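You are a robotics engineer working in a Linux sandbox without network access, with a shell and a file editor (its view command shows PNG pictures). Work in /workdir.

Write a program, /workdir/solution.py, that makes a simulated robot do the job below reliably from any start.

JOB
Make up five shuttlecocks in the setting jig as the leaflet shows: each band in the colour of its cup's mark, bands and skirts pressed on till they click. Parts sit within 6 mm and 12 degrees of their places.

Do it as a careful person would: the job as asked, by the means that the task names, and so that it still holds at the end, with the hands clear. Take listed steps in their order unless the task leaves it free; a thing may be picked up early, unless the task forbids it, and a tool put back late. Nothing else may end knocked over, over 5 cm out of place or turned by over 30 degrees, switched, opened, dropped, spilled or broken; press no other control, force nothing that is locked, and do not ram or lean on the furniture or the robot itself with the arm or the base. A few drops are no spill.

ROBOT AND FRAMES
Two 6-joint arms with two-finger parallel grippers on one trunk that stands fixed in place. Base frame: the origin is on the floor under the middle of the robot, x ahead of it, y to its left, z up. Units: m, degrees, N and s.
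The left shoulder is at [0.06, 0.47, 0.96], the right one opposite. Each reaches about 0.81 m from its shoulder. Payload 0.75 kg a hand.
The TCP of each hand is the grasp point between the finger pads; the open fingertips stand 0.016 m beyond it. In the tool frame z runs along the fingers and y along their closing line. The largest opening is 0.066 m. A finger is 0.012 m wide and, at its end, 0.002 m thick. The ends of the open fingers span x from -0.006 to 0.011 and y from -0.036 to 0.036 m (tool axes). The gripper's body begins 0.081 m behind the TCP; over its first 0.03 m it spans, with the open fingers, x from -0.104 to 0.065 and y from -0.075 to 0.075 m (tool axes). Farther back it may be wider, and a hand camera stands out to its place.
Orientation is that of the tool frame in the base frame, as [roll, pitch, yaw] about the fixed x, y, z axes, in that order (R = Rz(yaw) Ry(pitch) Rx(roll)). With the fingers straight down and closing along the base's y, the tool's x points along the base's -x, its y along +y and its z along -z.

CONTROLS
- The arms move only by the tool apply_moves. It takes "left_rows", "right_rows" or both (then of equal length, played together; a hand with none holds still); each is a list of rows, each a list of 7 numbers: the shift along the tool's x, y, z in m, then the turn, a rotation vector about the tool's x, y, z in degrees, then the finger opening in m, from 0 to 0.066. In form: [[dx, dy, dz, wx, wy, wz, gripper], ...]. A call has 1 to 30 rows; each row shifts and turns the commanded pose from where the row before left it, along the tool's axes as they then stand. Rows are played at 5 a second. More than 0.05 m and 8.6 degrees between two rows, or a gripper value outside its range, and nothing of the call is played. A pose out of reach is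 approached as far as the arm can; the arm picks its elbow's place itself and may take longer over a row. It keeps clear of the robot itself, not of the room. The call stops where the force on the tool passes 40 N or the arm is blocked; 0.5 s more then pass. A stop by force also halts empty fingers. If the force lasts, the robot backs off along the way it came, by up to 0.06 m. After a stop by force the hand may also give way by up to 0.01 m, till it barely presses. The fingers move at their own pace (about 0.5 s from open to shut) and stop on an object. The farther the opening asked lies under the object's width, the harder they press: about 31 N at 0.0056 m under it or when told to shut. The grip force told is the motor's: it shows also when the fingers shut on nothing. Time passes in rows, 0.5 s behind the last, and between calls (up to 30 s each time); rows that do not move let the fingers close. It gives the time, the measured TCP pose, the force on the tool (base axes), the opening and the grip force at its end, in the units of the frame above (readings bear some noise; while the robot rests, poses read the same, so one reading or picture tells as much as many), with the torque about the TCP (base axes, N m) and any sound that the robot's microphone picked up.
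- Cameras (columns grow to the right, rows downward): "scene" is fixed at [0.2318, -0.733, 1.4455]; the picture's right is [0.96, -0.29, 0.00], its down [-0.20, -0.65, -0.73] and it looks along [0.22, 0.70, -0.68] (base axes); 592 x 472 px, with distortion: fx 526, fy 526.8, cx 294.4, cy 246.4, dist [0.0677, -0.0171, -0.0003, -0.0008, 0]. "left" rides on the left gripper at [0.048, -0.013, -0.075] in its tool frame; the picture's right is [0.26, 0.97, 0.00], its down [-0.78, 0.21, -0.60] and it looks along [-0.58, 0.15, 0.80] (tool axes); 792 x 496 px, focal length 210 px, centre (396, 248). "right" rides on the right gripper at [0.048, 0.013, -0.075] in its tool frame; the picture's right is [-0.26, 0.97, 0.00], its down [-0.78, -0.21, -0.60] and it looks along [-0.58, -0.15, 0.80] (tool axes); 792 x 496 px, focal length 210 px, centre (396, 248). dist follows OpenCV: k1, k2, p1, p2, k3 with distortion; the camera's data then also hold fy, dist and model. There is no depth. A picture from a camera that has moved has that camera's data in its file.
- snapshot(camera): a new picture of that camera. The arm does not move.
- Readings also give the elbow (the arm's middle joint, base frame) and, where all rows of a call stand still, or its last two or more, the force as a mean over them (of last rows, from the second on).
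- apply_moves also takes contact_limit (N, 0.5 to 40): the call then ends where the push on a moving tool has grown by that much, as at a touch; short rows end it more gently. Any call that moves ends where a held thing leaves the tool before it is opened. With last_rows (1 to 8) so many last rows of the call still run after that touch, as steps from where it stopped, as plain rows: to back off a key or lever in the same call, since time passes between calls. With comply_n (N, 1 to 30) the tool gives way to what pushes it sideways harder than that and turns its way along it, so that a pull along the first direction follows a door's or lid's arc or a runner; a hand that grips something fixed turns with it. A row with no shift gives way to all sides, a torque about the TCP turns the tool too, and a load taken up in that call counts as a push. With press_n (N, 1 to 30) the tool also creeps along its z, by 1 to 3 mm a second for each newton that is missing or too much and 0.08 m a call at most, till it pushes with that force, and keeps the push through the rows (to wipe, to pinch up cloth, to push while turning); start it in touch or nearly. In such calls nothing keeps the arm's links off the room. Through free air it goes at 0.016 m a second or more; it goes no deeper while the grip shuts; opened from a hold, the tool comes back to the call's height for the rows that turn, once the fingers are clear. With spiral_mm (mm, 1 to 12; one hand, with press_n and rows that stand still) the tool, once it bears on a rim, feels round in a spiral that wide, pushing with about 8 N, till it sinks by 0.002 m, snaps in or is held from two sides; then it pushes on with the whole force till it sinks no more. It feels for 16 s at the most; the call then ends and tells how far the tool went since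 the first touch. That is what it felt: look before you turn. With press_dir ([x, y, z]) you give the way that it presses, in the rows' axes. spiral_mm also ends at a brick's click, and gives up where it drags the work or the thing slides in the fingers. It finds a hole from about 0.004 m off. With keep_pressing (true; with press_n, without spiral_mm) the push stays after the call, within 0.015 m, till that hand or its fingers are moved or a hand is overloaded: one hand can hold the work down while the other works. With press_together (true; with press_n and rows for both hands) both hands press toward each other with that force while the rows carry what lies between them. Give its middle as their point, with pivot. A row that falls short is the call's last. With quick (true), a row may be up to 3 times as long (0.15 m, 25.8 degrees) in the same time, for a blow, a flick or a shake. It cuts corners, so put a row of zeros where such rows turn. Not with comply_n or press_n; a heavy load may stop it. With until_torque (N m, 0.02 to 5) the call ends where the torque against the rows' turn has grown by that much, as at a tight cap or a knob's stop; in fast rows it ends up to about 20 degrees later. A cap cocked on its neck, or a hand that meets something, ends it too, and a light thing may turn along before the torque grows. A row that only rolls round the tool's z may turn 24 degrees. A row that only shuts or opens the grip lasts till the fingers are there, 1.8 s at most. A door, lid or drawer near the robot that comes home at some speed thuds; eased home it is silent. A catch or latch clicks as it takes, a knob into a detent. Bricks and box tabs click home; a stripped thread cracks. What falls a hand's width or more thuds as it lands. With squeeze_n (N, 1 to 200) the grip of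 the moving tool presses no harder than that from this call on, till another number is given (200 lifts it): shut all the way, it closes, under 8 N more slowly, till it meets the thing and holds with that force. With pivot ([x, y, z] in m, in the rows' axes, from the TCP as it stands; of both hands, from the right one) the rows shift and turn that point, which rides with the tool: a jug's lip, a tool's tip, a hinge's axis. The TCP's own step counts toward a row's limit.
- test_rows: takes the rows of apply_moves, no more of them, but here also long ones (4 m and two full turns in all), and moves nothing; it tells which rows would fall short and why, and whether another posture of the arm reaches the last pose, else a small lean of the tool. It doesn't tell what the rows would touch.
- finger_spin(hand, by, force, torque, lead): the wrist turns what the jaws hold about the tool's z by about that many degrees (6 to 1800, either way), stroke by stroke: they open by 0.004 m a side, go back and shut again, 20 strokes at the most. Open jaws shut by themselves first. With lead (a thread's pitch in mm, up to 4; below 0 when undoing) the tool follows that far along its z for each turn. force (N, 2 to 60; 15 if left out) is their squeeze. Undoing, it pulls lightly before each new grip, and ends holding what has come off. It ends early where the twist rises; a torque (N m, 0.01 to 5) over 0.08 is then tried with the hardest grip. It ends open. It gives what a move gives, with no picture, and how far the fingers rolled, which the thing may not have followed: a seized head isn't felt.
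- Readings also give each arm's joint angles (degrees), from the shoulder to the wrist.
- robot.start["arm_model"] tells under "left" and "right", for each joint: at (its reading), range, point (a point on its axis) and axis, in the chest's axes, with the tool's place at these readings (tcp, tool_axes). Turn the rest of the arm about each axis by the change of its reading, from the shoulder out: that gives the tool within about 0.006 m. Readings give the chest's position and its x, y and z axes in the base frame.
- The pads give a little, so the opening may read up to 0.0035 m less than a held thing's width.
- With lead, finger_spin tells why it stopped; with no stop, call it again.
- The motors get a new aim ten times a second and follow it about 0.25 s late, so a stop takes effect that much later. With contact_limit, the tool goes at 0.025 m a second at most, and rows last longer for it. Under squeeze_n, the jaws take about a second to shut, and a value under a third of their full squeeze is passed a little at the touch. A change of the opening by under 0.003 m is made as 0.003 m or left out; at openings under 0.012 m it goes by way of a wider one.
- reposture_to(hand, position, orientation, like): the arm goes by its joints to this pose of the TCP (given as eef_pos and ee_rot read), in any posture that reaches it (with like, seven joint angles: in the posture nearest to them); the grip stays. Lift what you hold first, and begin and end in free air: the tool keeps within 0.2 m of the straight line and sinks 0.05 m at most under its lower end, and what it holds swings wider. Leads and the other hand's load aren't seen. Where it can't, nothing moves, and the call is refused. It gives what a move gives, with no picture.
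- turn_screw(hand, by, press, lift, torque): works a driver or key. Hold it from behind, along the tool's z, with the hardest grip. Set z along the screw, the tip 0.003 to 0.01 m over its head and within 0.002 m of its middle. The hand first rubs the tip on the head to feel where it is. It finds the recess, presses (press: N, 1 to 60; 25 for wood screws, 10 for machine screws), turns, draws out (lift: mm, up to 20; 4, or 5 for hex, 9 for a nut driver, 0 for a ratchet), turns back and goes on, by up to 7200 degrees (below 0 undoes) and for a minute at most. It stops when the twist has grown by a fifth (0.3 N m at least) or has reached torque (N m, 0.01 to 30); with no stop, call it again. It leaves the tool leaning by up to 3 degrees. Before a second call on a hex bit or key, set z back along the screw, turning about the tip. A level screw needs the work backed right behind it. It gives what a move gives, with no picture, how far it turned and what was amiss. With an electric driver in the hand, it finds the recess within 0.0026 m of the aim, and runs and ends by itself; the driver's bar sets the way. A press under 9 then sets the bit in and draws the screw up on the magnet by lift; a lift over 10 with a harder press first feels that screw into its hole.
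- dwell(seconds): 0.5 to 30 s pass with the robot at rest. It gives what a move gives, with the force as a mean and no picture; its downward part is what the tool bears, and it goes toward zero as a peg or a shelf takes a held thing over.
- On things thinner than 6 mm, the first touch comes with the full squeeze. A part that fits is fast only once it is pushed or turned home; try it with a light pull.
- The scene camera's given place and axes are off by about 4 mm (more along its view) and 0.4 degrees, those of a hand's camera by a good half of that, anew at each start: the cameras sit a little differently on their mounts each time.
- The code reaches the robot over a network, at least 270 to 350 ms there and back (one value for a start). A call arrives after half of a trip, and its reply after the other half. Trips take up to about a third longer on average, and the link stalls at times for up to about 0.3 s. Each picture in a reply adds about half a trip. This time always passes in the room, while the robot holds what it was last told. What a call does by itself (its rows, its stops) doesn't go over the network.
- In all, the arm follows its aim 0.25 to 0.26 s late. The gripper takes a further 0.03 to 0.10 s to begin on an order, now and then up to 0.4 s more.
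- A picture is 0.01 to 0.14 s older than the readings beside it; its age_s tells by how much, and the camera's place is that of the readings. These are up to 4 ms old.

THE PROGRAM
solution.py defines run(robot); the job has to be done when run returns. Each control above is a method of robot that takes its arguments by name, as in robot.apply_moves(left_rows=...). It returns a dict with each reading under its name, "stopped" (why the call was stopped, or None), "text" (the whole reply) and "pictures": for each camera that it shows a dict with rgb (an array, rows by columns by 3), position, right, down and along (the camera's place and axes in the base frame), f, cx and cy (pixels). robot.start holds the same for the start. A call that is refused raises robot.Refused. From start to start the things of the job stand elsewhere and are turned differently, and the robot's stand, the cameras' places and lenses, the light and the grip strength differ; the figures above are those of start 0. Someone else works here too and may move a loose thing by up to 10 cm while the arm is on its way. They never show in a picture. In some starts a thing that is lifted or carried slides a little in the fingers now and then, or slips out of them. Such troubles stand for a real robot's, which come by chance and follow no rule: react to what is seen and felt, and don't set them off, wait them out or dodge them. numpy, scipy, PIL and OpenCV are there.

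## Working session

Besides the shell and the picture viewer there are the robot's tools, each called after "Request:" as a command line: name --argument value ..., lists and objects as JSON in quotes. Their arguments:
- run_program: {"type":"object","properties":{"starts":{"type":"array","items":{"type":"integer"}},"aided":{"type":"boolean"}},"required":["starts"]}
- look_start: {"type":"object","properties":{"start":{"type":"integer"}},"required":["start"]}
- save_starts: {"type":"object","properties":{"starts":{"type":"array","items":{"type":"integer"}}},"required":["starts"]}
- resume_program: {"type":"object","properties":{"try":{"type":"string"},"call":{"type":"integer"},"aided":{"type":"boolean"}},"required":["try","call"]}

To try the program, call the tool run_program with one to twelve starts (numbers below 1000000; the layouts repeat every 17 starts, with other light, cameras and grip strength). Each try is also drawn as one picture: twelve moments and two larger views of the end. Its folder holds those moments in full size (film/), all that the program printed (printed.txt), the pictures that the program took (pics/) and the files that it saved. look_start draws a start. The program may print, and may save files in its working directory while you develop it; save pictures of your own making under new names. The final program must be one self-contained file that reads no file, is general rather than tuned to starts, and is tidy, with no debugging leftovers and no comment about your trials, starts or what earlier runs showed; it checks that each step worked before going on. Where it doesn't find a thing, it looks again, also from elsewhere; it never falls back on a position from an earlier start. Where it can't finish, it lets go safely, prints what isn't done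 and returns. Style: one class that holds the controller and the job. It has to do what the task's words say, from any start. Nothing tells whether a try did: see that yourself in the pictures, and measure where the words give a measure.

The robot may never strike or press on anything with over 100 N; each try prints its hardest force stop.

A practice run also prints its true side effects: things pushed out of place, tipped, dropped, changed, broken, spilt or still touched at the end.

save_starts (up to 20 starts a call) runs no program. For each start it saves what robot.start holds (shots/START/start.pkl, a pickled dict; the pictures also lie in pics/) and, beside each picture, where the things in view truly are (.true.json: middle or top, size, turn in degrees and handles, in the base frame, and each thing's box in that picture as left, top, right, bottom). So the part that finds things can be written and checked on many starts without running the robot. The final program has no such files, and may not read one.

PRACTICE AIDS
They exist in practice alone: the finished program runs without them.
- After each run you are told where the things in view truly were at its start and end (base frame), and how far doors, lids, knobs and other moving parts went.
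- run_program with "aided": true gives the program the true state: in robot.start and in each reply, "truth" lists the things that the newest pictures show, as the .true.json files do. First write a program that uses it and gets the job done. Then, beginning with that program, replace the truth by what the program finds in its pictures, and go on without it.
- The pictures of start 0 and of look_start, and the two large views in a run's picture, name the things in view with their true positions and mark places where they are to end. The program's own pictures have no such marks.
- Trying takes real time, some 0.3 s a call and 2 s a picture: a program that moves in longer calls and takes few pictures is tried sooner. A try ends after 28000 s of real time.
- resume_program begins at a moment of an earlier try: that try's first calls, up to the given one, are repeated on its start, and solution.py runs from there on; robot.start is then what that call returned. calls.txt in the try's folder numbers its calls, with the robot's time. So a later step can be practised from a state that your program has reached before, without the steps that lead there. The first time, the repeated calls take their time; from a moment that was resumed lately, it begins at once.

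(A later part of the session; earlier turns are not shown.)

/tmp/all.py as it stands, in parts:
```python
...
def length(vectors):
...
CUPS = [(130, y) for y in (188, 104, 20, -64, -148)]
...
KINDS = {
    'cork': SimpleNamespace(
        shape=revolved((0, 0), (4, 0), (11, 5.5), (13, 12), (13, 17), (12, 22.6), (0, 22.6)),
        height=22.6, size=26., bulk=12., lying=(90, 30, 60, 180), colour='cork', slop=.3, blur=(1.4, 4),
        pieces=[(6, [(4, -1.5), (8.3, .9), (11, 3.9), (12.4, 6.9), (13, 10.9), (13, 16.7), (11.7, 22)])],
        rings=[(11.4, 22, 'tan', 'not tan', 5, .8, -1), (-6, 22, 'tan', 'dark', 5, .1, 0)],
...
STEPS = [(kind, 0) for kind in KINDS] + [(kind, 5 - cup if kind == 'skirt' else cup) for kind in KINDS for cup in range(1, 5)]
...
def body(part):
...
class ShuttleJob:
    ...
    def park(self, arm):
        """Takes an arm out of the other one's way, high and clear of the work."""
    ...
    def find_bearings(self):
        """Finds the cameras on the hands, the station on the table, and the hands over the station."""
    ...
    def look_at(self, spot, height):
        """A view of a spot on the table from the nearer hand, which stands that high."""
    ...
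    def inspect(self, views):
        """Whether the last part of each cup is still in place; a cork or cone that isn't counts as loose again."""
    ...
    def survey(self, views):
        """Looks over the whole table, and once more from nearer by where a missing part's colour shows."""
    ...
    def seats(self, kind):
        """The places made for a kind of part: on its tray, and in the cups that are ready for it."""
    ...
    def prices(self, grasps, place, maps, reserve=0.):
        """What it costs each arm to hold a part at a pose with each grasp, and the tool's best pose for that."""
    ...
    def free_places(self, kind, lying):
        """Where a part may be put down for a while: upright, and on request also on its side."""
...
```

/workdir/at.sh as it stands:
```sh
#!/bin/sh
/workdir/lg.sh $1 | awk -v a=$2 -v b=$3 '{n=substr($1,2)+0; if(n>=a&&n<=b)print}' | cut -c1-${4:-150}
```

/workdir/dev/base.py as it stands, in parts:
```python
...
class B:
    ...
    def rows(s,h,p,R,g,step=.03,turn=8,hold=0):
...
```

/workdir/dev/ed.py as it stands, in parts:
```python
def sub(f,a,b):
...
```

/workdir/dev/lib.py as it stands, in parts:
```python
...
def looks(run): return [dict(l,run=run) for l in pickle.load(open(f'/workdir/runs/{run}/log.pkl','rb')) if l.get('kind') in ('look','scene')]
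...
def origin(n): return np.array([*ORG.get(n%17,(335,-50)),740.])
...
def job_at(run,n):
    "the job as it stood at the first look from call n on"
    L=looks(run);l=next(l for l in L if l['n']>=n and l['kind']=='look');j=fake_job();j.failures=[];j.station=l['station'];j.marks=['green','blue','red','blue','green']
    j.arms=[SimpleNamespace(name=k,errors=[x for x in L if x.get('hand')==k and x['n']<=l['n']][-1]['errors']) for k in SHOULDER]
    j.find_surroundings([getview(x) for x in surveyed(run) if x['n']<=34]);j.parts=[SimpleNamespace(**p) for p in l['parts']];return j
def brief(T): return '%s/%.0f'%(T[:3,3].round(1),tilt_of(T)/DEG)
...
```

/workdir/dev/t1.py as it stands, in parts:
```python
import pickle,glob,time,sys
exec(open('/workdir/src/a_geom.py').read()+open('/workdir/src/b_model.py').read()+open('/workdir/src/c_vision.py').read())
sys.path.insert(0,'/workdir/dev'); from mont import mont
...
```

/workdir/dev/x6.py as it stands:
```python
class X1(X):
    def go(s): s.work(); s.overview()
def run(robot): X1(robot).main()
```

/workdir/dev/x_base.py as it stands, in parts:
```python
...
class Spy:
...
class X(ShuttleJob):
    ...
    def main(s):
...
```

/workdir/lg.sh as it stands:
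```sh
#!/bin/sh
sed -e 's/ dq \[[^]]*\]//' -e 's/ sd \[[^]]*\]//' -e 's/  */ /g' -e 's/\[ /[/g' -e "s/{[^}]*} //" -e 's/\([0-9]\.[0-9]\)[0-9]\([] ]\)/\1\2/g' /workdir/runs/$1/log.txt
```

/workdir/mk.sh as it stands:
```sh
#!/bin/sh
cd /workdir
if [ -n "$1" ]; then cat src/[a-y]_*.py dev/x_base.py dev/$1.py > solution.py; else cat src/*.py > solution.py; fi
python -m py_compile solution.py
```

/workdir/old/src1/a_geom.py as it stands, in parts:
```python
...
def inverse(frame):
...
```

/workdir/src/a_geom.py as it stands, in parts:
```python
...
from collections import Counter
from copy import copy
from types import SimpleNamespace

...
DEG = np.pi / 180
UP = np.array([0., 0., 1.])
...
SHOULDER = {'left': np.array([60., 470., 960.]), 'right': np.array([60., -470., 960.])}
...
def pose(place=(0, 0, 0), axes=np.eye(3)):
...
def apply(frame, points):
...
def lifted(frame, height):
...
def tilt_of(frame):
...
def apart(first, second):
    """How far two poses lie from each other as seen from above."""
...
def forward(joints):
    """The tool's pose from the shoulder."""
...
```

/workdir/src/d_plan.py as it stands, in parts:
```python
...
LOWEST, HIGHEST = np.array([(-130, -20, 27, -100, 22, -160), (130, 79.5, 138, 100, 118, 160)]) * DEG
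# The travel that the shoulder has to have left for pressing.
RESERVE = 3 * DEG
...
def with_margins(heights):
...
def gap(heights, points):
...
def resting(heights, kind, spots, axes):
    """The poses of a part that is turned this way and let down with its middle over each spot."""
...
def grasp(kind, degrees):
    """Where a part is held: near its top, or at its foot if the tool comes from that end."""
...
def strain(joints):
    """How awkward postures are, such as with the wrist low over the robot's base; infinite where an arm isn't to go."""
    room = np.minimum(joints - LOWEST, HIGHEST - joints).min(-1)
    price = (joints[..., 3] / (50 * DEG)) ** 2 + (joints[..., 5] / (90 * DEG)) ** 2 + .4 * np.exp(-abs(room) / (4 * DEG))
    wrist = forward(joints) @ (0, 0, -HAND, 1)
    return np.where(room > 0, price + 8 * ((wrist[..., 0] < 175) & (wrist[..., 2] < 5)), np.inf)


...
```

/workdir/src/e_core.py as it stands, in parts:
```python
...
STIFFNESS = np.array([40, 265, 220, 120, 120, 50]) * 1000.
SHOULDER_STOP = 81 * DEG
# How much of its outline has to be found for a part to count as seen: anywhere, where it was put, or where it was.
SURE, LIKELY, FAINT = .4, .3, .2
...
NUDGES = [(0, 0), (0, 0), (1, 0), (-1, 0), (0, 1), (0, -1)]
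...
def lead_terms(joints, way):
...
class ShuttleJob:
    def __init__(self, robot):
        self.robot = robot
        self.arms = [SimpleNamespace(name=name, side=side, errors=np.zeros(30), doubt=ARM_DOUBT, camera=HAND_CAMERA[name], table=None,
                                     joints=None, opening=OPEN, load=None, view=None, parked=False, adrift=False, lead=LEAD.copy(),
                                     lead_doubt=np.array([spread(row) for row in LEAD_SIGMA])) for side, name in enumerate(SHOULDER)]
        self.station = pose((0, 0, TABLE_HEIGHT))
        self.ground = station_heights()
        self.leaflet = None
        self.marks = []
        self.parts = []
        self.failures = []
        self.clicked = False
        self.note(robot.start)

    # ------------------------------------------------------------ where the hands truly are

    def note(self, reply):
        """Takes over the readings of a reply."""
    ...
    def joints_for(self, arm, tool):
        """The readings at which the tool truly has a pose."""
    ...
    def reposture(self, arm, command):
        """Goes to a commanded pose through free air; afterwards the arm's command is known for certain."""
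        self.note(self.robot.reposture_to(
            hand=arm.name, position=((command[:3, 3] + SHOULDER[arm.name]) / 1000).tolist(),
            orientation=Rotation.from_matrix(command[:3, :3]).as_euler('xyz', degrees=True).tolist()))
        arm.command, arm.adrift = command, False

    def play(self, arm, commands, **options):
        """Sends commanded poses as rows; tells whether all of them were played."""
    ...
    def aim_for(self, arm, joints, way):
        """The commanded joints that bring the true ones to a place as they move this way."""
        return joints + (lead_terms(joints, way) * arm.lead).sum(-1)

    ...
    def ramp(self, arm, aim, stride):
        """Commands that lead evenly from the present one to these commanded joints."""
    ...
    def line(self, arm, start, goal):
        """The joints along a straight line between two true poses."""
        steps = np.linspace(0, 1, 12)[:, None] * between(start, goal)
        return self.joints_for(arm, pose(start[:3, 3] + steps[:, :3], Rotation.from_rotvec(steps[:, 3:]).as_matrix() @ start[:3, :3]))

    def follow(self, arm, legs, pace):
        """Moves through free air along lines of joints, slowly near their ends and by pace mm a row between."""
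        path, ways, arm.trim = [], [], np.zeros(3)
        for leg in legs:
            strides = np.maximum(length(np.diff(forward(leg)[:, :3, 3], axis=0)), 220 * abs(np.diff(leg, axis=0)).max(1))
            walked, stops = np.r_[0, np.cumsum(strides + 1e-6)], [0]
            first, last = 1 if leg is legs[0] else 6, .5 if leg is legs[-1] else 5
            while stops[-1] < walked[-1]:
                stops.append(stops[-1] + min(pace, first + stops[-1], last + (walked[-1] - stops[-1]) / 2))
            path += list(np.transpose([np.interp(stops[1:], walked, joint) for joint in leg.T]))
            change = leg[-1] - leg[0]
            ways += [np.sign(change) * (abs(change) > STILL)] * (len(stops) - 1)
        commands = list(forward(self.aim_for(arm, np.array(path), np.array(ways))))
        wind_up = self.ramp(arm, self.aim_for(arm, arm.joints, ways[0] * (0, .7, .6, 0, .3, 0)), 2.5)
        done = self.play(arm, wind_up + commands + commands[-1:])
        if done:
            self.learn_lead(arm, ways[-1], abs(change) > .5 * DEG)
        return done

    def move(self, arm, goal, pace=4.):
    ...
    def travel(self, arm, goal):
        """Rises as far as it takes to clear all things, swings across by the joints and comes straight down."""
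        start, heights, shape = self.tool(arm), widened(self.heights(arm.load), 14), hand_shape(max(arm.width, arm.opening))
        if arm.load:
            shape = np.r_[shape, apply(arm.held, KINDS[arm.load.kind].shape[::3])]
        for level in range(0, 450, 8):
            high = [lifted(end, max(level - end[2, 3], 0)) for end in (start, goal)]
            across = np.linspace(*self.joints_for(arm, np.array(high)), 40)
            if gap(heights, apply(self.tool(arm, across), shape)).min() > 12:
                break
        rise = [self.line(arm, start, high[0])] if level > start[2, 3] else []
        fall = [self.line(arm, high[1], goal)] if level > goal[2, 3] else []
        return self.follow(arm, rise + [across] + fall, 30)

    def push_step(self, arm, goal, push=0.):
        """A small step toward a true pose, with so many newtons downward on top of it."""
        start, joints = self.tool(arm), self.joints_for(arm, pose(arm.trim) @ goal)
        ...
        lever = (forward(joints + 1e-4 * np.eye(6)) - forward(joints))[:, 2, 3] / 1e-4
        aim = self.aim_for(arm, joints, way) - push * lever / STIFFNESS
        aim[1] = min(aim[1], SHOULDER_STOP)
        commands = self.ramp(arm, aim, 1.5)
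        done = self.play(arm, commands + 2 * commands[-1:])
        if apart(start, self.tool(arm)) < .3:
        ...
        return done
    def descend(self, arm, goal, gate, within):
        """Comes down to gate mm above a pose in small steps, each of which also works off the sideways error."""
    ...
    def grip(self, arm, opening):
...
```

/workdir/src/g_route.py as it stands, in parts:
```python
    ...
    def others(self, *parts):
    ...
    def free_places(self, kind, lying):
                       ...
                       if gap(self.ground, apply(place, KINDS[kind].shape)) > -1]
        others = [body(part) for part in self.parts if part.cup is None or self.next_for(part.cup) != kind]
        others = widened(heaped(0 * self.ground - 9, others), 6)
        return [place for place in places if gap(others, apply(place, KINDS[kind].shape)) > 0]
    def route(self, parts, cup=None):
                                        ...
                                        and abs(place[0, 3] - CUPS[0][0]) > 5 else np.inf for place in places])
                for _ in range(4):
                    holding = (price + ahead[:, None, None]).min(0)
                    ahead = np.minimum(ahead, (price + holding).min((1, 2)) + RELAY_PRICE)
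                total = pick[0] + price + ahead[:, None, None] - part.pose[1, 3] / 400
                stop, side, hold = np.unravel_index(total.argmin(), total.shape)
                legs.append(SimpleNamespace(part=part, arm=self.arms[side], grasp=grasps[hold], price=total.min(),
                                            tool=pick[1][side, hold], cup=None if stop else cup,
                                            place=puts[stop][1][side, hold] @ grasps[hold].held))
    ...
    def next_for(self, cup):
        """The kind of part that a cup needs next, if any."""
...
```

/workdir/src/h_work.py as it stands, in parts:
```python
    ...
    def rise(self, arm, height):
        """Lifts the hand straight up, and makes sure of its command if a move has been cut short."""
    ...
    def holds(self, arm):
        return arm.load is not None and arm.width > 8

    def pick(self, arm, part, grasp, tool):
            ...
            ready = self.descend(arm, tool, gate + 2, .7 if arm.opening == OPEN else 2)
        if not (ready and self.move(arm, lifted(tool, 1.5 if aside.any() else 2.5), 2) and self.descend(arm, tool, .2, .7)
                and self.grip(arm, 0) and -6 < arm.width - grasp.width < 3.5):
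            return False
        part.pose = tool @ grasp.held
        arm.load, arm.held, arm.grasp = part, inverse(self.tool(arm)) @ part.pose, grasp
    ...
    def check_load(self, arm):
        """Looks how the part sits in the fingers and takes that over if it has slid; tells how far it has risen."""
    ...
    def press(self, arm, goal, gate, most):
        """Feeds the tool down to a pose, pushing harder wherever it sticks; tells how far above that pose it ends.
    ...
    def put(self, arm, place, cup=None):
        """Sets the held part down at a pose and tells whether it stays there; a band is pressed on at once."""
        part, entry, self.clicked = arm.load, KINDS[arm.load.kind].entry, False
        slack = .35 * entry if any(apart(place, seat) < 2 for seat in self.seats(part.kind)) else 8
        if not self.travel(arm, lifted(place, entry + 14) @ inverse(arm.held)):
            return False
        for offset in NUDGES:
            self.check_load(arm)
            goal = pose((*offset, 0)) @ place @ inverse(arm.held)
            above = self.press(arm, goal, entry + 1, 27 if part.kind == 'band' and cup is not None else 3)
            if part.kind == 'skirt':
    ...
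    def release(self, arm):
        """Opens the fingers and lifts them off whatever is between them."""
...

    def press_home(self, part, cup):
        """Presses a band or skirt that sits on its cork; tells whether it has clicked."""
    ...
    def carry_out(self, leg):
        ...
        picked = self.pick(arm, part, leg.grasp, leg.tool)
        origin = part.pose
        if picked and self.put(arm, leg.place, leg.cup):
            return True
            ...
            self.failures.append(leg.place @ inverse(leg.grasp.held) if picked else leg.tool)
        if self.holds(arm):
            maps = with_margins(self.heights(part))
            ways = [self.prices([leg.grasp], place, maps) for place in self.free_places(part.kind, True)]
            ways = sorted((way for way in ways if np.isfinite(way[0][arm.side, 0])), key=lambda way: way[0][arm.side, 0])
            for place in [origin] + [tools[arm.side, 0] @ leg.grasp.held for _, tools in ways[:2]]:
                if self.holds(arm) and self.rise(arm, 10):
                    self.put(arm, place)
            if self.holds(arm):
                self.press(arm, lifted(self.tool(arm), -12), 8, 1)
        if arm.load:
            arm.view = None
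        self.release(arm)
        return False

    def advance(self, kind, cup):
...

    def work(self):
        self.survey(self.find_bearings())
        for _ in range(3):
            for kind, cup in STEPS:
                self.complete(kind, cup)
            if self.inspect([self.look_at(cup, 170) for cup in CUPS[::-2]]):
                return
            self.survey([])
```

```bash
cd /workdir; ./at.sh 021_start18 735 770 260; grep -l "pop" runs/*/log.txt | xargs grep -c pop; grep -h "heard" runs/0[12][0-9]*/log.txt | grep -o "heard: [a-z, ]*" | sort | uniq -c
```

```text
[735] push 3 z 97.7 err [0.3 -0.1 -0.7] Fz 2 w 61.2
[736] push 3 z 97.7 err [0.5 -0. 1.4] Fz 4 w 61.2
[737] push 0 z 98.2 err [-0.6 -0.4 0.5] Fz -1 w 61.2
[737] PRESS 14 calls above 0.5 push 3 click False w 61.2
[738] look l skirt put innov [0.1 0. -0.1] [0. -0. -0.] 280 0.91
[738] LOAD [-0.6 -0.1 0.2] [0.2 0.1] q 0.5 w 61.2 true [-0.6 0.3 1. ]/0 SLID true [-0.1 -0.2 0.9]/0
[739] grip l 73 w 65.9 0.0 at [129.5 20.5 98. ]
[740] go l at [129. 21. 117.3] err [-0.7 -0.1 -0.7] top 118 w 65.9
[741] look l skirt put innov [-0. 0.2 0.1] [0. 0. 0.] 274 0.88
[741] refine skirt [130. 20. 25.6]/0 step [-0.5 -0.1 0.8] [0.4 -0.4] q 0.56/263 true [0. 0. 0.9]/0
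[741] PUT ok true [0. 0. 0.9]/0
[742] go l at [132.6 17.4 119.9] err [-0.4 0.2 -2. ] top 128 w 40.1
[743] look l press innov [0. -0.1 -0.1] [-0. 0. -0.] 271 0.87
[744] go l at [133.6 16.9 112.7] err [0.6 0.7 2.9] top 120 w 40.1
[745] push 0 z 112.6 err [0.6 0.7 2.4] Fz 3 w 40.1
[746] push 0 z 110.8 err [-0.1 0.2 0.7] Fz 2 w 40.1
[747] push 0 z 109.6 err [-0.2 0.4 1.3] Fz 2 w 40.1
[748] push 0 z 105.9 err [0.1 -0.1 -1.2] Fz 3 w 40.1
[749] push 0 z 106.0 err [0.6 -3. 1.4] Fz -2 w 40.1
[750] push 1 z 102.9 err [-1.2 -0.8 -1.6] Fz -1 w 40.1
[751] push 0 z 103.2 err [0.9 -0.9 1.7] Fz 1 w 40.1
[752] push 1 z 99.9 err [-1.3 0.2 -1.9] Fz 0 w 40.1
[753] push 0 z 101.7 err [1.3 0.5 3.2] Fz 3 w 40.1
[754] push 1 z 96.5 err [-2.2 -1.6 -3.8] Fz -5 w 40.1
[755] push 0 z 94.3 err [0.6 -0.9 -0.8] Fz 1 w 39.7
[756] push 0 z 94.1 err [0.4 -0.8 1.2] Fz -2 w 39.3
[757] push 1 z 93.7 err [-0.2 0.1 1. ] Fz 3 w 39.3
[758] push 3 z 93.6 err [0.7 -0. 1.3] Fz 6 w 39.3
[759] push 6 z 93.0 err [0.4 0.2 0.8] Fz 10 w 39.3
[760] push 6 z 92.8 err [0. 0. 1.2] Fz 9 w 39.3
[761] push 9 z 92.6 err [-0.3 0.1 1.2] Fz 11 w 39.1
[762] TEXT STOP ['heard: snap, pop', 'stopped in row 10 (left hand): the force on the tool passed its limit at 41 N (the readings are from after the stop); the commanded pose is now the measured one']
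[762] push 12 z 90.7 err [1.8 -8.5 -0.5] Fz 1 w 35.5
[762] PRESS TIPS 19 calls above 2.8 push 12 click True w 35.5
[763] grip l 24 w 23.8 0.0 at [132.9 14.7 91.7]
[765] go l at [137.5 15.8 175.4] err [2. 4.3 17.7] top 158 w 23.8
[767] HOME L22 ok true [1. -3. 0.9]/5
[767] PICK left skirt [20. 392. 7.]/0 grasp 8 q [-23. 20. 120. 0. 32. -2.]
[769] go l at [7.9 398.4 109.4] err [1.5 0.9 0.4] top 170 w 65.9
[770] look l skirt pick innov [0.3 0.1 0.3] [0. -0.1 0. ] 126 0.91
[770] refine skirt [20. 392. 7.]/0 step [0. 0.1 -0.1] [0.8 0.8] q 0.64/253 true [0. 0. 0.5]/0
1
    155 heard: snap
      1 heard: snap, pop
      5 heard: thud
```

```bash
cd /workdir/dev; cat ../runs/021_start18/printed.txt; cat > q.py <<'E'
from lib import *
last={}
for l in looks('021_start18'):
    if l['n']>690:
        for t in l['truth']:
            c=np.array(t.get('centre',(0,0,0)))*1000-origin(18)
            if length(c[:2]-(130,20))<12 and any(k in t['name'] for k in KINDS) and last.get(t['name'])!=(t['centre'],t.get('tilt')):
                print(l['n'],{k:v for k,v in t.items() if k not in('box','camera')});last[t['name']]=(t['centre'],t.get('tilt'))
E
python q.py | cut -c1-260; grep -h "PRESS TIPS" -B3 ../runs/021*/log.txt | grep -E "push [0-9]+ z.*w 3" | awk '{print $3}' | sort -n | uniq -c
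```

```text
calls 1007 clock 2448.3 cpu 52 real 1747
712 {'name': 'blank cork', 'centre': [0.465, -0.03, 0.76], 'size': [0.026, 0.026, 0.023], 'yaw': -100.0, 'tilt': 0, 'foot_top_z': [0.748, 0.771]}
712 {'name': 'red speed band', 'centre': [0.465, -0.03, 0.768], 'size': [0.027, 0.027, 0.006], 'yaw': 99.0, 'tilt': 0, 'foot_top_z': [0.765, 0.771]}
723 {'name': 'glued skirt', 'centre': [0.466, -0.029, 0.818], 'size': [0.063, 0.063, 0.067], 'yaw': 102.0, 'tilt': 1, 'foot_top_z': [0.784, 0.852]}
738 {'name': 'glued skirt', 'centre': [0.464, -0.03, 0.801], 'size': [0.063, 0.063, 0.067], 'yaw': 102.0, 'tilt': 0, 'foot_top_z': [0.767, 0.834]}
741 {'name': 'blank cork', 'centre': [0.465, -0.03, 0.759], 'size': [0.026, 0.026, 0.023], 'yaw': -101.0, 'tilt': 0, 'foot_top_z': [0.748, 0.771]}
741 {'name': 'glued skirt', 'centre': [0.465, -0.03, 0.8], 'size': [0.063, 0.063, 0.067], 'yaw': 102.0, 'tilt': 0, 'foot_top_z': [0.767, 0.834]}
770 {'name': 'blank cork', 'centre': [0.465, -0.03, 0.76], 'size': [0.026, 0.026, 0.023], 'yaw': -69.0, 'tilt': 5, 'foot_top_z': [0.747, 0.772]}
770 {'name': 'glued skirt', 'centre': [0.466, -0.033, 0.8], 'size': [0.063, 0.063, 0.067], 'yaw': 139.0, 'tilt': 5, 'foot_top_z': [0.763, 0.837]}
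770 {'name': 'red speed band', 'centre': [0.465, -0.031, 0.77], 'size': [0.027, 0.027, 0.006], 'yaw': -171.0, 'tilt': 5, 'foot_top_z': [0.765, 0.774]}
914 {'name': 'setting cone', 'centre': [0.465, -0.029, 0.842], 'size': [0.037, 0.037, 0.07], 'yaw': 22.0, 'tilt': 0, 'foot_top_z': [0.807, 0.877]}
932 {'name': 'blank cork', 'centre': [0.465, -0.03, 0.759], 'size': [0.026, 0.026, 0.023], 'yaw': -72.0, 'tilt': 0, 'foot_top_z': [0.748, 0.771]}
932 {'name': 'setting cone', 'centre': [0.465, -0.03, 0.816], 'size': [0.037, 0.037, 0.07], 'yaw': 23.0, 'tilt': 0, 'foot_top_z': [0.781, 0.851]}
932 {'name': 'glued skirt', 'centre': [0.465, -0.03, 0.799], 'size': [0.063, 0.063, 0.067], 'yaw': 136.0, 'tilt': 0, 'foot_top_z': [0.765, 0.833]}
932 {'name': 'red speed band', 'centre': [0.465, -0.03, 0.769], 'size': [0.027, 0.027, 0.006], 'yaw': -174.0, 'tilt': 0, 'foot_top_z': [0.766, 0.772]}
     39 0
      1 9
     12 12
     15 15
     10 18
      3 21
```

```bash
cd /workdir && ./at.sh 021_start21 583 588 330 && python - <<'E'
import sys;sys.path.insert(0,'dev')
from ed import sub
sub('src/d_plan.py',"""# The travel that""","""# No command goes past these.
STOPS = np.array([(-170, -40, 20, -170, 21.5, -170), (170, 81, 150, 170, 122, 170)]) * DEG
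# The travel that""")
sub('src/d_plan.py',"""    room = np.minimum(joints - LOWEST, HIGHEST - joints).min(-1)
    price = (joints[..., 3] / (50 * DEG)) ** 2 + (joints[..., 5] / (90 * DEG)) ** 2 + .4 * np.exp(-abs(room) / (4 * DEG))
""","""    room = np.minimum(joints - LOWEST, HIGHEST - joints).min(-1)
    _, _, elbow, roll, _, spin = np.moveaxis(joints / DEG, -1, 0)
    price = (28 / elbow) ** 4 + (roll / 50) ** 2 + (spin / 90) ** 2 + .4 * np.exp(-abs(room) / (4 * DEG))
""")
f='src/e_core.py'
sub(f,"SHOULDER_STOP = 81 * DEG\n","")
sub(f,"""        aim = self.aim_for(arm, joints, way) - push * lever / STIFFNESS
        aim[1] = min(aim[1], SHOULDER_STOP)
        commands = self.ramp(arm, aim, 1.5)
""","""        commands = self.ramp(arm, self.aim_for(arm, joints - push * lever / STIFFNESS, way), 1.5)
""")
sub(f,"return joints + (lead_terms(joints, way) * arm.lead).sum(-1)","return np.clip(joints + (lead_terms(joints, way) * arm.lead).sum(-1), *STOPS)")
sub(f,"""        return self.joints_for(arm, pose(start[:3, 3] + steps[:, :3], Rotation.from_rotvec(steps[:, 3:]).as_matrix() @ start[:3, :3]))
""","""        tools = pose(start[:3, 3] + steps[:, :3], Rotation.from_rotvec(steps[:, 3:]).as_matrix() @ start[:3, :3])
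        return np.clip(self.joints_for(arm, tools), *STOPS)
""")
sub(f,"across = np.linspace(*self.joints_for(arm, np.array(high)), 40)","across = np.linspace(*np.clip(self.joints_for(arm, np.array(high)), *STOPS), 40)")
sub(f,'''        """Goes to a commanded pose through free air; afterwards the arm's command is known for certain."""
        self.note(self.robot.reposture_to(
            hand=arm.name, position=((command[:3, 3] + SHOULDER[arm.name]) / 1000).tolist(),
            orientation=Rotation.from_matrix(command[:3, :3]).as_euler('xyz', degrees=True).tolist()))
        arm.command, arm.adrift = command, False
''','''        """Goes to a commanded pose through free air; afterwards the arm's command is known for certain."""
        position = (command[:3, 3] + SHOULDER[arm.name]) / 1000
        angles = Rotation.from_matrix(command[:3, :3]).as_euler('xyz', degrees=True)
        with suppress(self.robot.Refused):
            self.note(self.robot.reposture_to(hand=arm.name, position=position.tolist(), orientation=angles.tolist()))
            arm.command, arm.adrift = command, False
''')
sub(f,"""        self.note(robot.start)
""","""        self.note(robot.start)
        for arm in self.arms:
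            arm.command = forward(arm.joints)
""")
sub(f,"        if done:\n            self.learn_lead","        if done and not arm.adrift:\n            self.learn_lead")
sub('src/a_geom.py',"from copy import copy\n","from contextlib import suppress\nfrom copy import copy\n")
f='src/h_work.py'
sub(f,"arm.width > 8","arm.width > .4 * arm.grasp.width")
sub(f,"""        if not (ready and self.move(arm, lifted(tool, 1.5 if aside.any() else 2.5), 2) and self.descend(arm, tool, .2, .7)
                and self.grip(arm, 0) and -6 < arm.width - grasp.width < 3.5):
            return False
""","""        for _ in range(4):
            ready = ready and self.move(arm, lifted(tool, 1.5 if aside.any() else 2.5), 2) and self.descend(arm, tool, .2, .7)
            if self.tool(arm)[2, 3] > tool[2, 3] - 2.2 and apart(self.tool(arm), tool) < 2:
                break
        if not (ready and self.grip(arm, 0) and -6 < arm.width - grasp.width < 3.5):
            return False
""")
sub(f,"""        slack = .35 * entry if any(apart(place, seat) < 2 for seat in self.seats(part.kind)) else 8
        if not self.travel(arm, lifted(place, entry + 14) @ inverse(arm.held)):
            return False
        for offset in NUDGES:
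            self.check_load(arm)
            goal = pose((*offset, 0)) @ place @ inverse(arm.held)
""","""        snug = part.kind != 'cone' and any(apart(place, seat) < 2 for seat in self.seats(part.kind))
        planned, slack = place @ inverse(arm.held), .35 * entry if snug else 8
        if not self.travel(arm, lifted(planned, entry + 14)):
            return False
        for offset in NUDGES:
            self.check_load(arm)
            goal = pose((*offset, 0)) @ place @ inverse(arm.held)
            joints = self.joints_for(arm, goal)
            if tilt_of(inverse(planned) @ goal) > 18 * DEG or (np.clip(joints, *STOPS) != joints).any():
                return False
""")
sub(f,'''        if self.holds(arm):
            maps = with_margins(self.heights(part))
            ways = [self.prices([leg.grasp], place, maps) for place in self.free_places(part.kind, True)]
            ways = sorted((way for way in ways if np.isfinite(way[0][arm.side, 0])), key=lambda way: way[0][arm.side, 0])
            for place in [origin] + [tools[arm.side, 0] @ leg.grasp.held for _, tools in ways[:2]]:
                if self.holds(arm) and self.rise(arm, 10):
                    self.put(arm, place)
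            if self.holds(arm):
                self.press(arm, lifted(self.tool(arm), -12), 8, 1)
        if arm.load:
            arm.view = None
        self.release(arm)
        return False
''','''        self.let_go(arm)
        return False
''')
sub(f,"        origin = part.pose\n","")
sub(f,'''    def press_home(''','''    def let_go(self, arm):
        """Sets whatever a hand still holds down on a free place, tilted as it may be, and lifts the open hand clear."""
        if self.holds(arm):
            kind, heights = arm.load.kind, self.heights(arm.load)
            arm.load.pose, maps = lifted(self.tool(arm), 200), with_margins(heights)
            ways = [self.prices([arm.grasp], place, maps) + (tilt_of(place),) for place in self.free_places(kind, True)]
            ways = [(price[arm.side, 0] + 3 * tilt, tools[arm.side, 0]) for price, tools, tilt in ways]
            for price, tool in sorted(ways, key=lambda way: way[0])[:3]:
                place = tool @ arm.grasp.held
                if tilt_of(inverse(arm.grasp.held) @ arm.held) > 10 * DEG:
                    place = resting(heights, kind, apply(place, [KINDS[kind].bulk * UP])[:, :2], (tool @ arm.held)[:3, :3])[0]
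                if np.isfinite(price) and self.holds(arm) and self.rise(arm, 10):
                    self.put(arm, place)
        if self.holds(arm):
            clearance = gap(heights, apply(self.tool(arm) @ arm.held, KINDS[kind].shape))
            self.press(arm, lifted(self.tool(arm), -clearance), 8, 1)
        if arm.load:
            arm.view = None
        self.release(arm)

    def press_home(''')
E
export OMP_NUM_THREADS=1; cd dev; (python p1.py 021_start20:231 1 3 > /tmp/a 2>&1 &  python p1.py 0 6 13 > /tmp/b 2>&1; wait); cat /tmp/a /tmp/b
```

```text
[583] grip l 0 w 62.9 31.3 at [117.1 393.7 74.5]
[584] go l at [117.1 394.1 84.4] err [-0.2 0.4 -0.1] top 84 w 62.9
[584] PUT 3 [130. -64. 25.6]/0 q [-63. 73. 32. 43. 43. 116.]
[585] TEXT None ['left hand out of reach, approached as far as the arm can: row 11 (row 11: joint 5 at its end (1 is at the shoulder); short by 0.0 m and 0.0 degrees)']
[585] go l at [113.7 394.6 221.8] err [-87.5 447.2 109.5] top 232 w 62.9
[585] PUT FAILED 
[586] TEXT None ['left hand out of reach, approached as far as the arm can: row 9 (row 9: joint 5 at its end (1 is at the shoulder); short by 0.006 m and 0.0 degrees)']
[586] go l at [114.1 394.5 243.6] err [0.4 -0. -18.2] top 262 w 62.9
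[588] TEXT None ['left hand out of reach, approached as far as the arm can: row 8 (row 8: joint 5 at its end (1 is at the shoulder); short by 0.005 m and 0.0 degrees)']
[588] go l at [114.3 394.6 243.8] err [-0.2 0.1 -6.9] top 251 w 62.9
021_start20:231 25 left 0 9s Lcon0/27:2 Lcor1/8:1 Lcor2/21:1 Rcor3/33:3 Lcor(0,24)/0:6 Rcor4/21:2 Lban1/21:4 Rban(57,-50)/15:9 Lban2/21:2 Rban3/27:6 Rban4/15:2 Lski(130,-64)/33:10 Rski4/27:3 press:0.6 Lski3/33:5 press:1.9 Lski2/21:1 press:0.9 Lski1/8:-0 press:0.4 Rcon(57,-50)/21:7 Lcon1/21:1 Rcon2/48:7 Rcon3/27:6 Rcon4/15:2
1 29 left 0 9s Lcor0/0:-0 Rban(57,75)/8:6 Lban0/0:0 Lski0/0:-1 press:0.1 Rcon(57,50)/8:5 Lcon0/8:0 Lcor1/0:1 Rcor2/8:0 Rcor3/0:0 Rcor4/15:0 Lban1/27:5 Rban2/8:3 Rban3/0:2 Rban4/0:1 Lski(130,20)/21:5 Rski4/8:1 press:0.0 Lski(130,20)/21:5 Rski3/8:1 press:0.1 Lski2/21:1 press:0.4 Lski1/8:-0 press:0.2 Rcon1/27:2 Rcon2/15:1 Rcon3/8:1 Rcon4/0:1
3 30 left 0 11s Lcor0/0:-0 Lban0/21:4 Rcon(220,-380)/48:8 Lski0/0:-1 press:0.1 Lcon0/27:2 Lcor1/15:2 Lcor2/21:1 Rcor3/33:3 Lcor(0,24)/0:6 Rcor4/27:2 Lban1/21:4 Rban(57,-75)/15:9 Lban2/27:3 Rban3/27:6 Rban4/15:2 Lski(130,20)/21:12 Rski4/48:7 press:0.7 Lski3/40:5 press:2.0 Lski2/21:1 press:1.0 Lski1/8:0 press:0.4 Rcon(57,-50)/21:8 Lcon1/21:1 Rcon2/48:7 Rcon3/33:6 Rcon4/15:2
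0 27 left 0 8s Lcor0/0:-0 Lban0/27:4 Lski0/0:-1 press:0.1 Lcon0/21:1 Lcor1/8:2 Lcor2/21:1 Rcor3/15:1 Rcor4/27:2 Lban1/21:4 Rban2/27:7 Rban3/8:3 Rban4/0:2 Lski(130,20)/21:7 Rski4/27:2 press:0.1 Lski3/40:5 press:0.5 Lski2/21:1 press:0.9 Lski1/8:-0 press:0.3 Rcon(57,0)/15:6 Lcon1/15:1 Rcon2/27:4 Rcon3/15:2 Rcon4/8:1
6 28 left 0 7s Lcor0/0:-0 Rban(57,75)/0:6 Lban0/8:1 Lski0/0:-1 press:0.1 Rcon0/33:3 Rcor1/15:1 Rcor2/8:-0 Rcor3/0:-0 Rcor4/0:-0 Rban1/15:3 Rban2/0:2 Rban3/0:2 Rban4/0:1 Lski(130,104)/15:5 Rski4/15:1 press:0.0 Lski(130,104)/15:5 Rski3/15:1 press:0.0 Lski2/33:4 press:0.2 Lski1/15:0 press:0.6 Rcon1/15:2 Rcon2/8:1 Rcon3/0:1 Rcon4/0:1
13 29 left 0 10s Lcor0/0:-0 Lban0/21:4 Lski0/0:-1 press:0.1 Lcon0/33:4 Lcor1/15:2 Lcor2/21:1 Rcor3/33:3 Lcor(0,24)/0:6 Rcor4/27:2 Lban1/21:4 Rban(57,-75)/15:9 Lban2/27:3 Rban3/27:6 Rban4/15:2 Lski(130,20)/21:12 Rski4/48:7 press:0.7 Lski3/40:5 press:2.0 Lski2/21:1 press:1.0 Lski1/8:0 press:0.4 Rcon(57,-50)/21:7 Lcon1/21:1 Rcon2/48:7 Rcon3/33:4 Rcon4/21:2
```

```bash
cd /workdir && python - <<'E'
import sys;sys.path.insert(0,'dev')
from ed import sub
f='src/h_work.py'
sub(f,"            arm.load.pose, maps = lifted(self.tool(arm), 200), with_margins(heights)\n","            maps = with_margins(heights)\n")
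sub('src/g_route.py',"""        others = [body(part) for part in self.parts if part.cup is None or self.next_for(part.cup) != kind]
""","""        others = [body(part) for part in self.others(*(arm.load for arm in self.arms))
                  if part.cup is None or self.next_for(part.cup) != kind]
""")
sub(f,'''    def work(self):
        self.survey(self.find_bearings())
        for _ in range(3):
            for kind, cup in STEPS:
                self.complete(kind, cup)
            if self.inspect([self.look_at(cup, 170) for cup in CUPS[::-2]]):
                return
            self.survey([])
''','''    def work(self):
        """Goes through the leaflet, and again if the closing look finds a part out of its place."""
        self.survey(self.find_bearings())
        for _ in range(3):
            for kind, cup in STEPS:
                self.complete(kind, cup)
            if self.inspect([self.look_at(cup, 170) for cup in CUPS[::-2]]):
                return
            self.survey([])
        raise RuntimeError('not all parts stay in their places')

    def finish(self):
        """Empties the hands, takes them clear of the work and tells what is left to do."""
        for arm in self.arms:
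            try:
                if arm.load:
                    self.let_go(arm)
                if not arm.parked:
                    self.park(arm)
            except (RuntimeError, self.robot.Refused) as error:
                print(f'The {arm.name} arm could not be parked: {error}')
        done = [(part.kind, part.cup) for part in self.parts]
        left = [f'the {kind} of cup {cup + 1}' for kind, cup in STEPS if (kind, cup) not in done]
        print(f'Not done: {", ".join(left)}.' if left else 'All five shuttlecocks are made up.')
''')
open('src/z_run.py','w').write('''

def run(robot):
    job = ShuttleJob(robot)
    try:
        job.work()
    except (RuntimeError, robot.Refused) as error:
        print(f'Giving up: {error}')
    finally:
        job.finish()
''')
sub('dev/lib.py',"SimpleNamespace(name=k,errors=[x for x in L if x.get('hand')==k and x['n']<=l['n']][-1]['errors']) for k in SHOULDER]\n    x,y","SimpleNamespace(name=k,load=None,errors=[x for x in L if x.get('hand')==k and x['n']<=l['n']][-1]['errors']) for k in SHOULDER]\n    x,y")
sub('dev/p1.py',"name=k,errors","name=k,load=None,errors")
open('dev/x6.py','w').write('''class X1(X):
    def go(s):
        try: s.work()
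        finally: s.finish()
def run(robot): X1(robot).main()
''')
open('dev/x8.py','w').write('''class Dropper(Spy):
    armed = None
    def __getattr__(s, k):
        g = Spy.__getattr__(s, k)
        if k != 'apply_moves' or s.armed is None: return g
        def h(**kw):
            (key, rows), = kw.items(); w, s.armed = s.armed, None
            at = int(s.rng.integers(min(6, len(rows) - 1), len(rows)))
            r = g(**{key: rows[:at] + [row[:6] + [min(.066, w / 1000 + .012)] for row in rows[at:at + 3]]})
            r = g(**{key: [[0] * 7] * 2})
            return {**r, 'stopped': 'drop', 'text': r['text'] + '\\nDROPPED in row %d of %d' % (at, len(rows))}
        return h
class X1(X):
    def __init__(s, robot):
        super().__init__(robot); s.robot = Dropper(robot); s.robot.rng = np.random.default_rng(int(abs(robot.start['left_eef_pos'][0]) * 1e4)); s.fresh = True; s.dropped = []
    def put(s, arm, place, cup=None):
        if s.robot.rng.random() < RATE[arm.load.kind] and not any(p is arm.load for p in s.dropped) and s.fresh: s.robot.armed = arm.width; s.fresh = False
        return super().put(arm, place, cup)
    def complete(s, kind, cup):
        s.fresh = True; super().complete(kind, cup)
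    def go(s):
        try: s.work()
        finally: s.finish()
RATE = dict(cork=.4, band=.3, skirt=.35, cone=.3)
def run(robot): X1(robot).main()
''')
E
export OMP_NUM_THREADS=1; cd dev; python p1.py 021_start20:236; cd ..; ./mk.sh x8
```

```text
021_start20:236 30 left 0 21s Lcon0/21:1 Lcor1/8:1 Lcor2/21:1 Rcor3/33:3 Lcor(0,24)/0:6 Rcor4/21:2 Lban1/21:4 Rban(57,-50)/15:9 Lban2/21:2 Rban3/27:6 Rban4/15:2 Lski(110,392)/0:1 Lcon(57,237)/100:20 Lski(130,20)/21:11 Rski4/48:7 press:0.6 Lski3/40:5 press:1.9 Lski2/21:1 press:0.9 Lski1/8:-0 press:0.4 Rcon(57,-25)/27:8 Lcon1/15:1 Rcon(57,-75)/15:8 Lcon2/27:2 Rcon3/27:6 Lcon(69,-25)/85:30 Rcon(57,-350)/56:18 Rcon4/15:2
```

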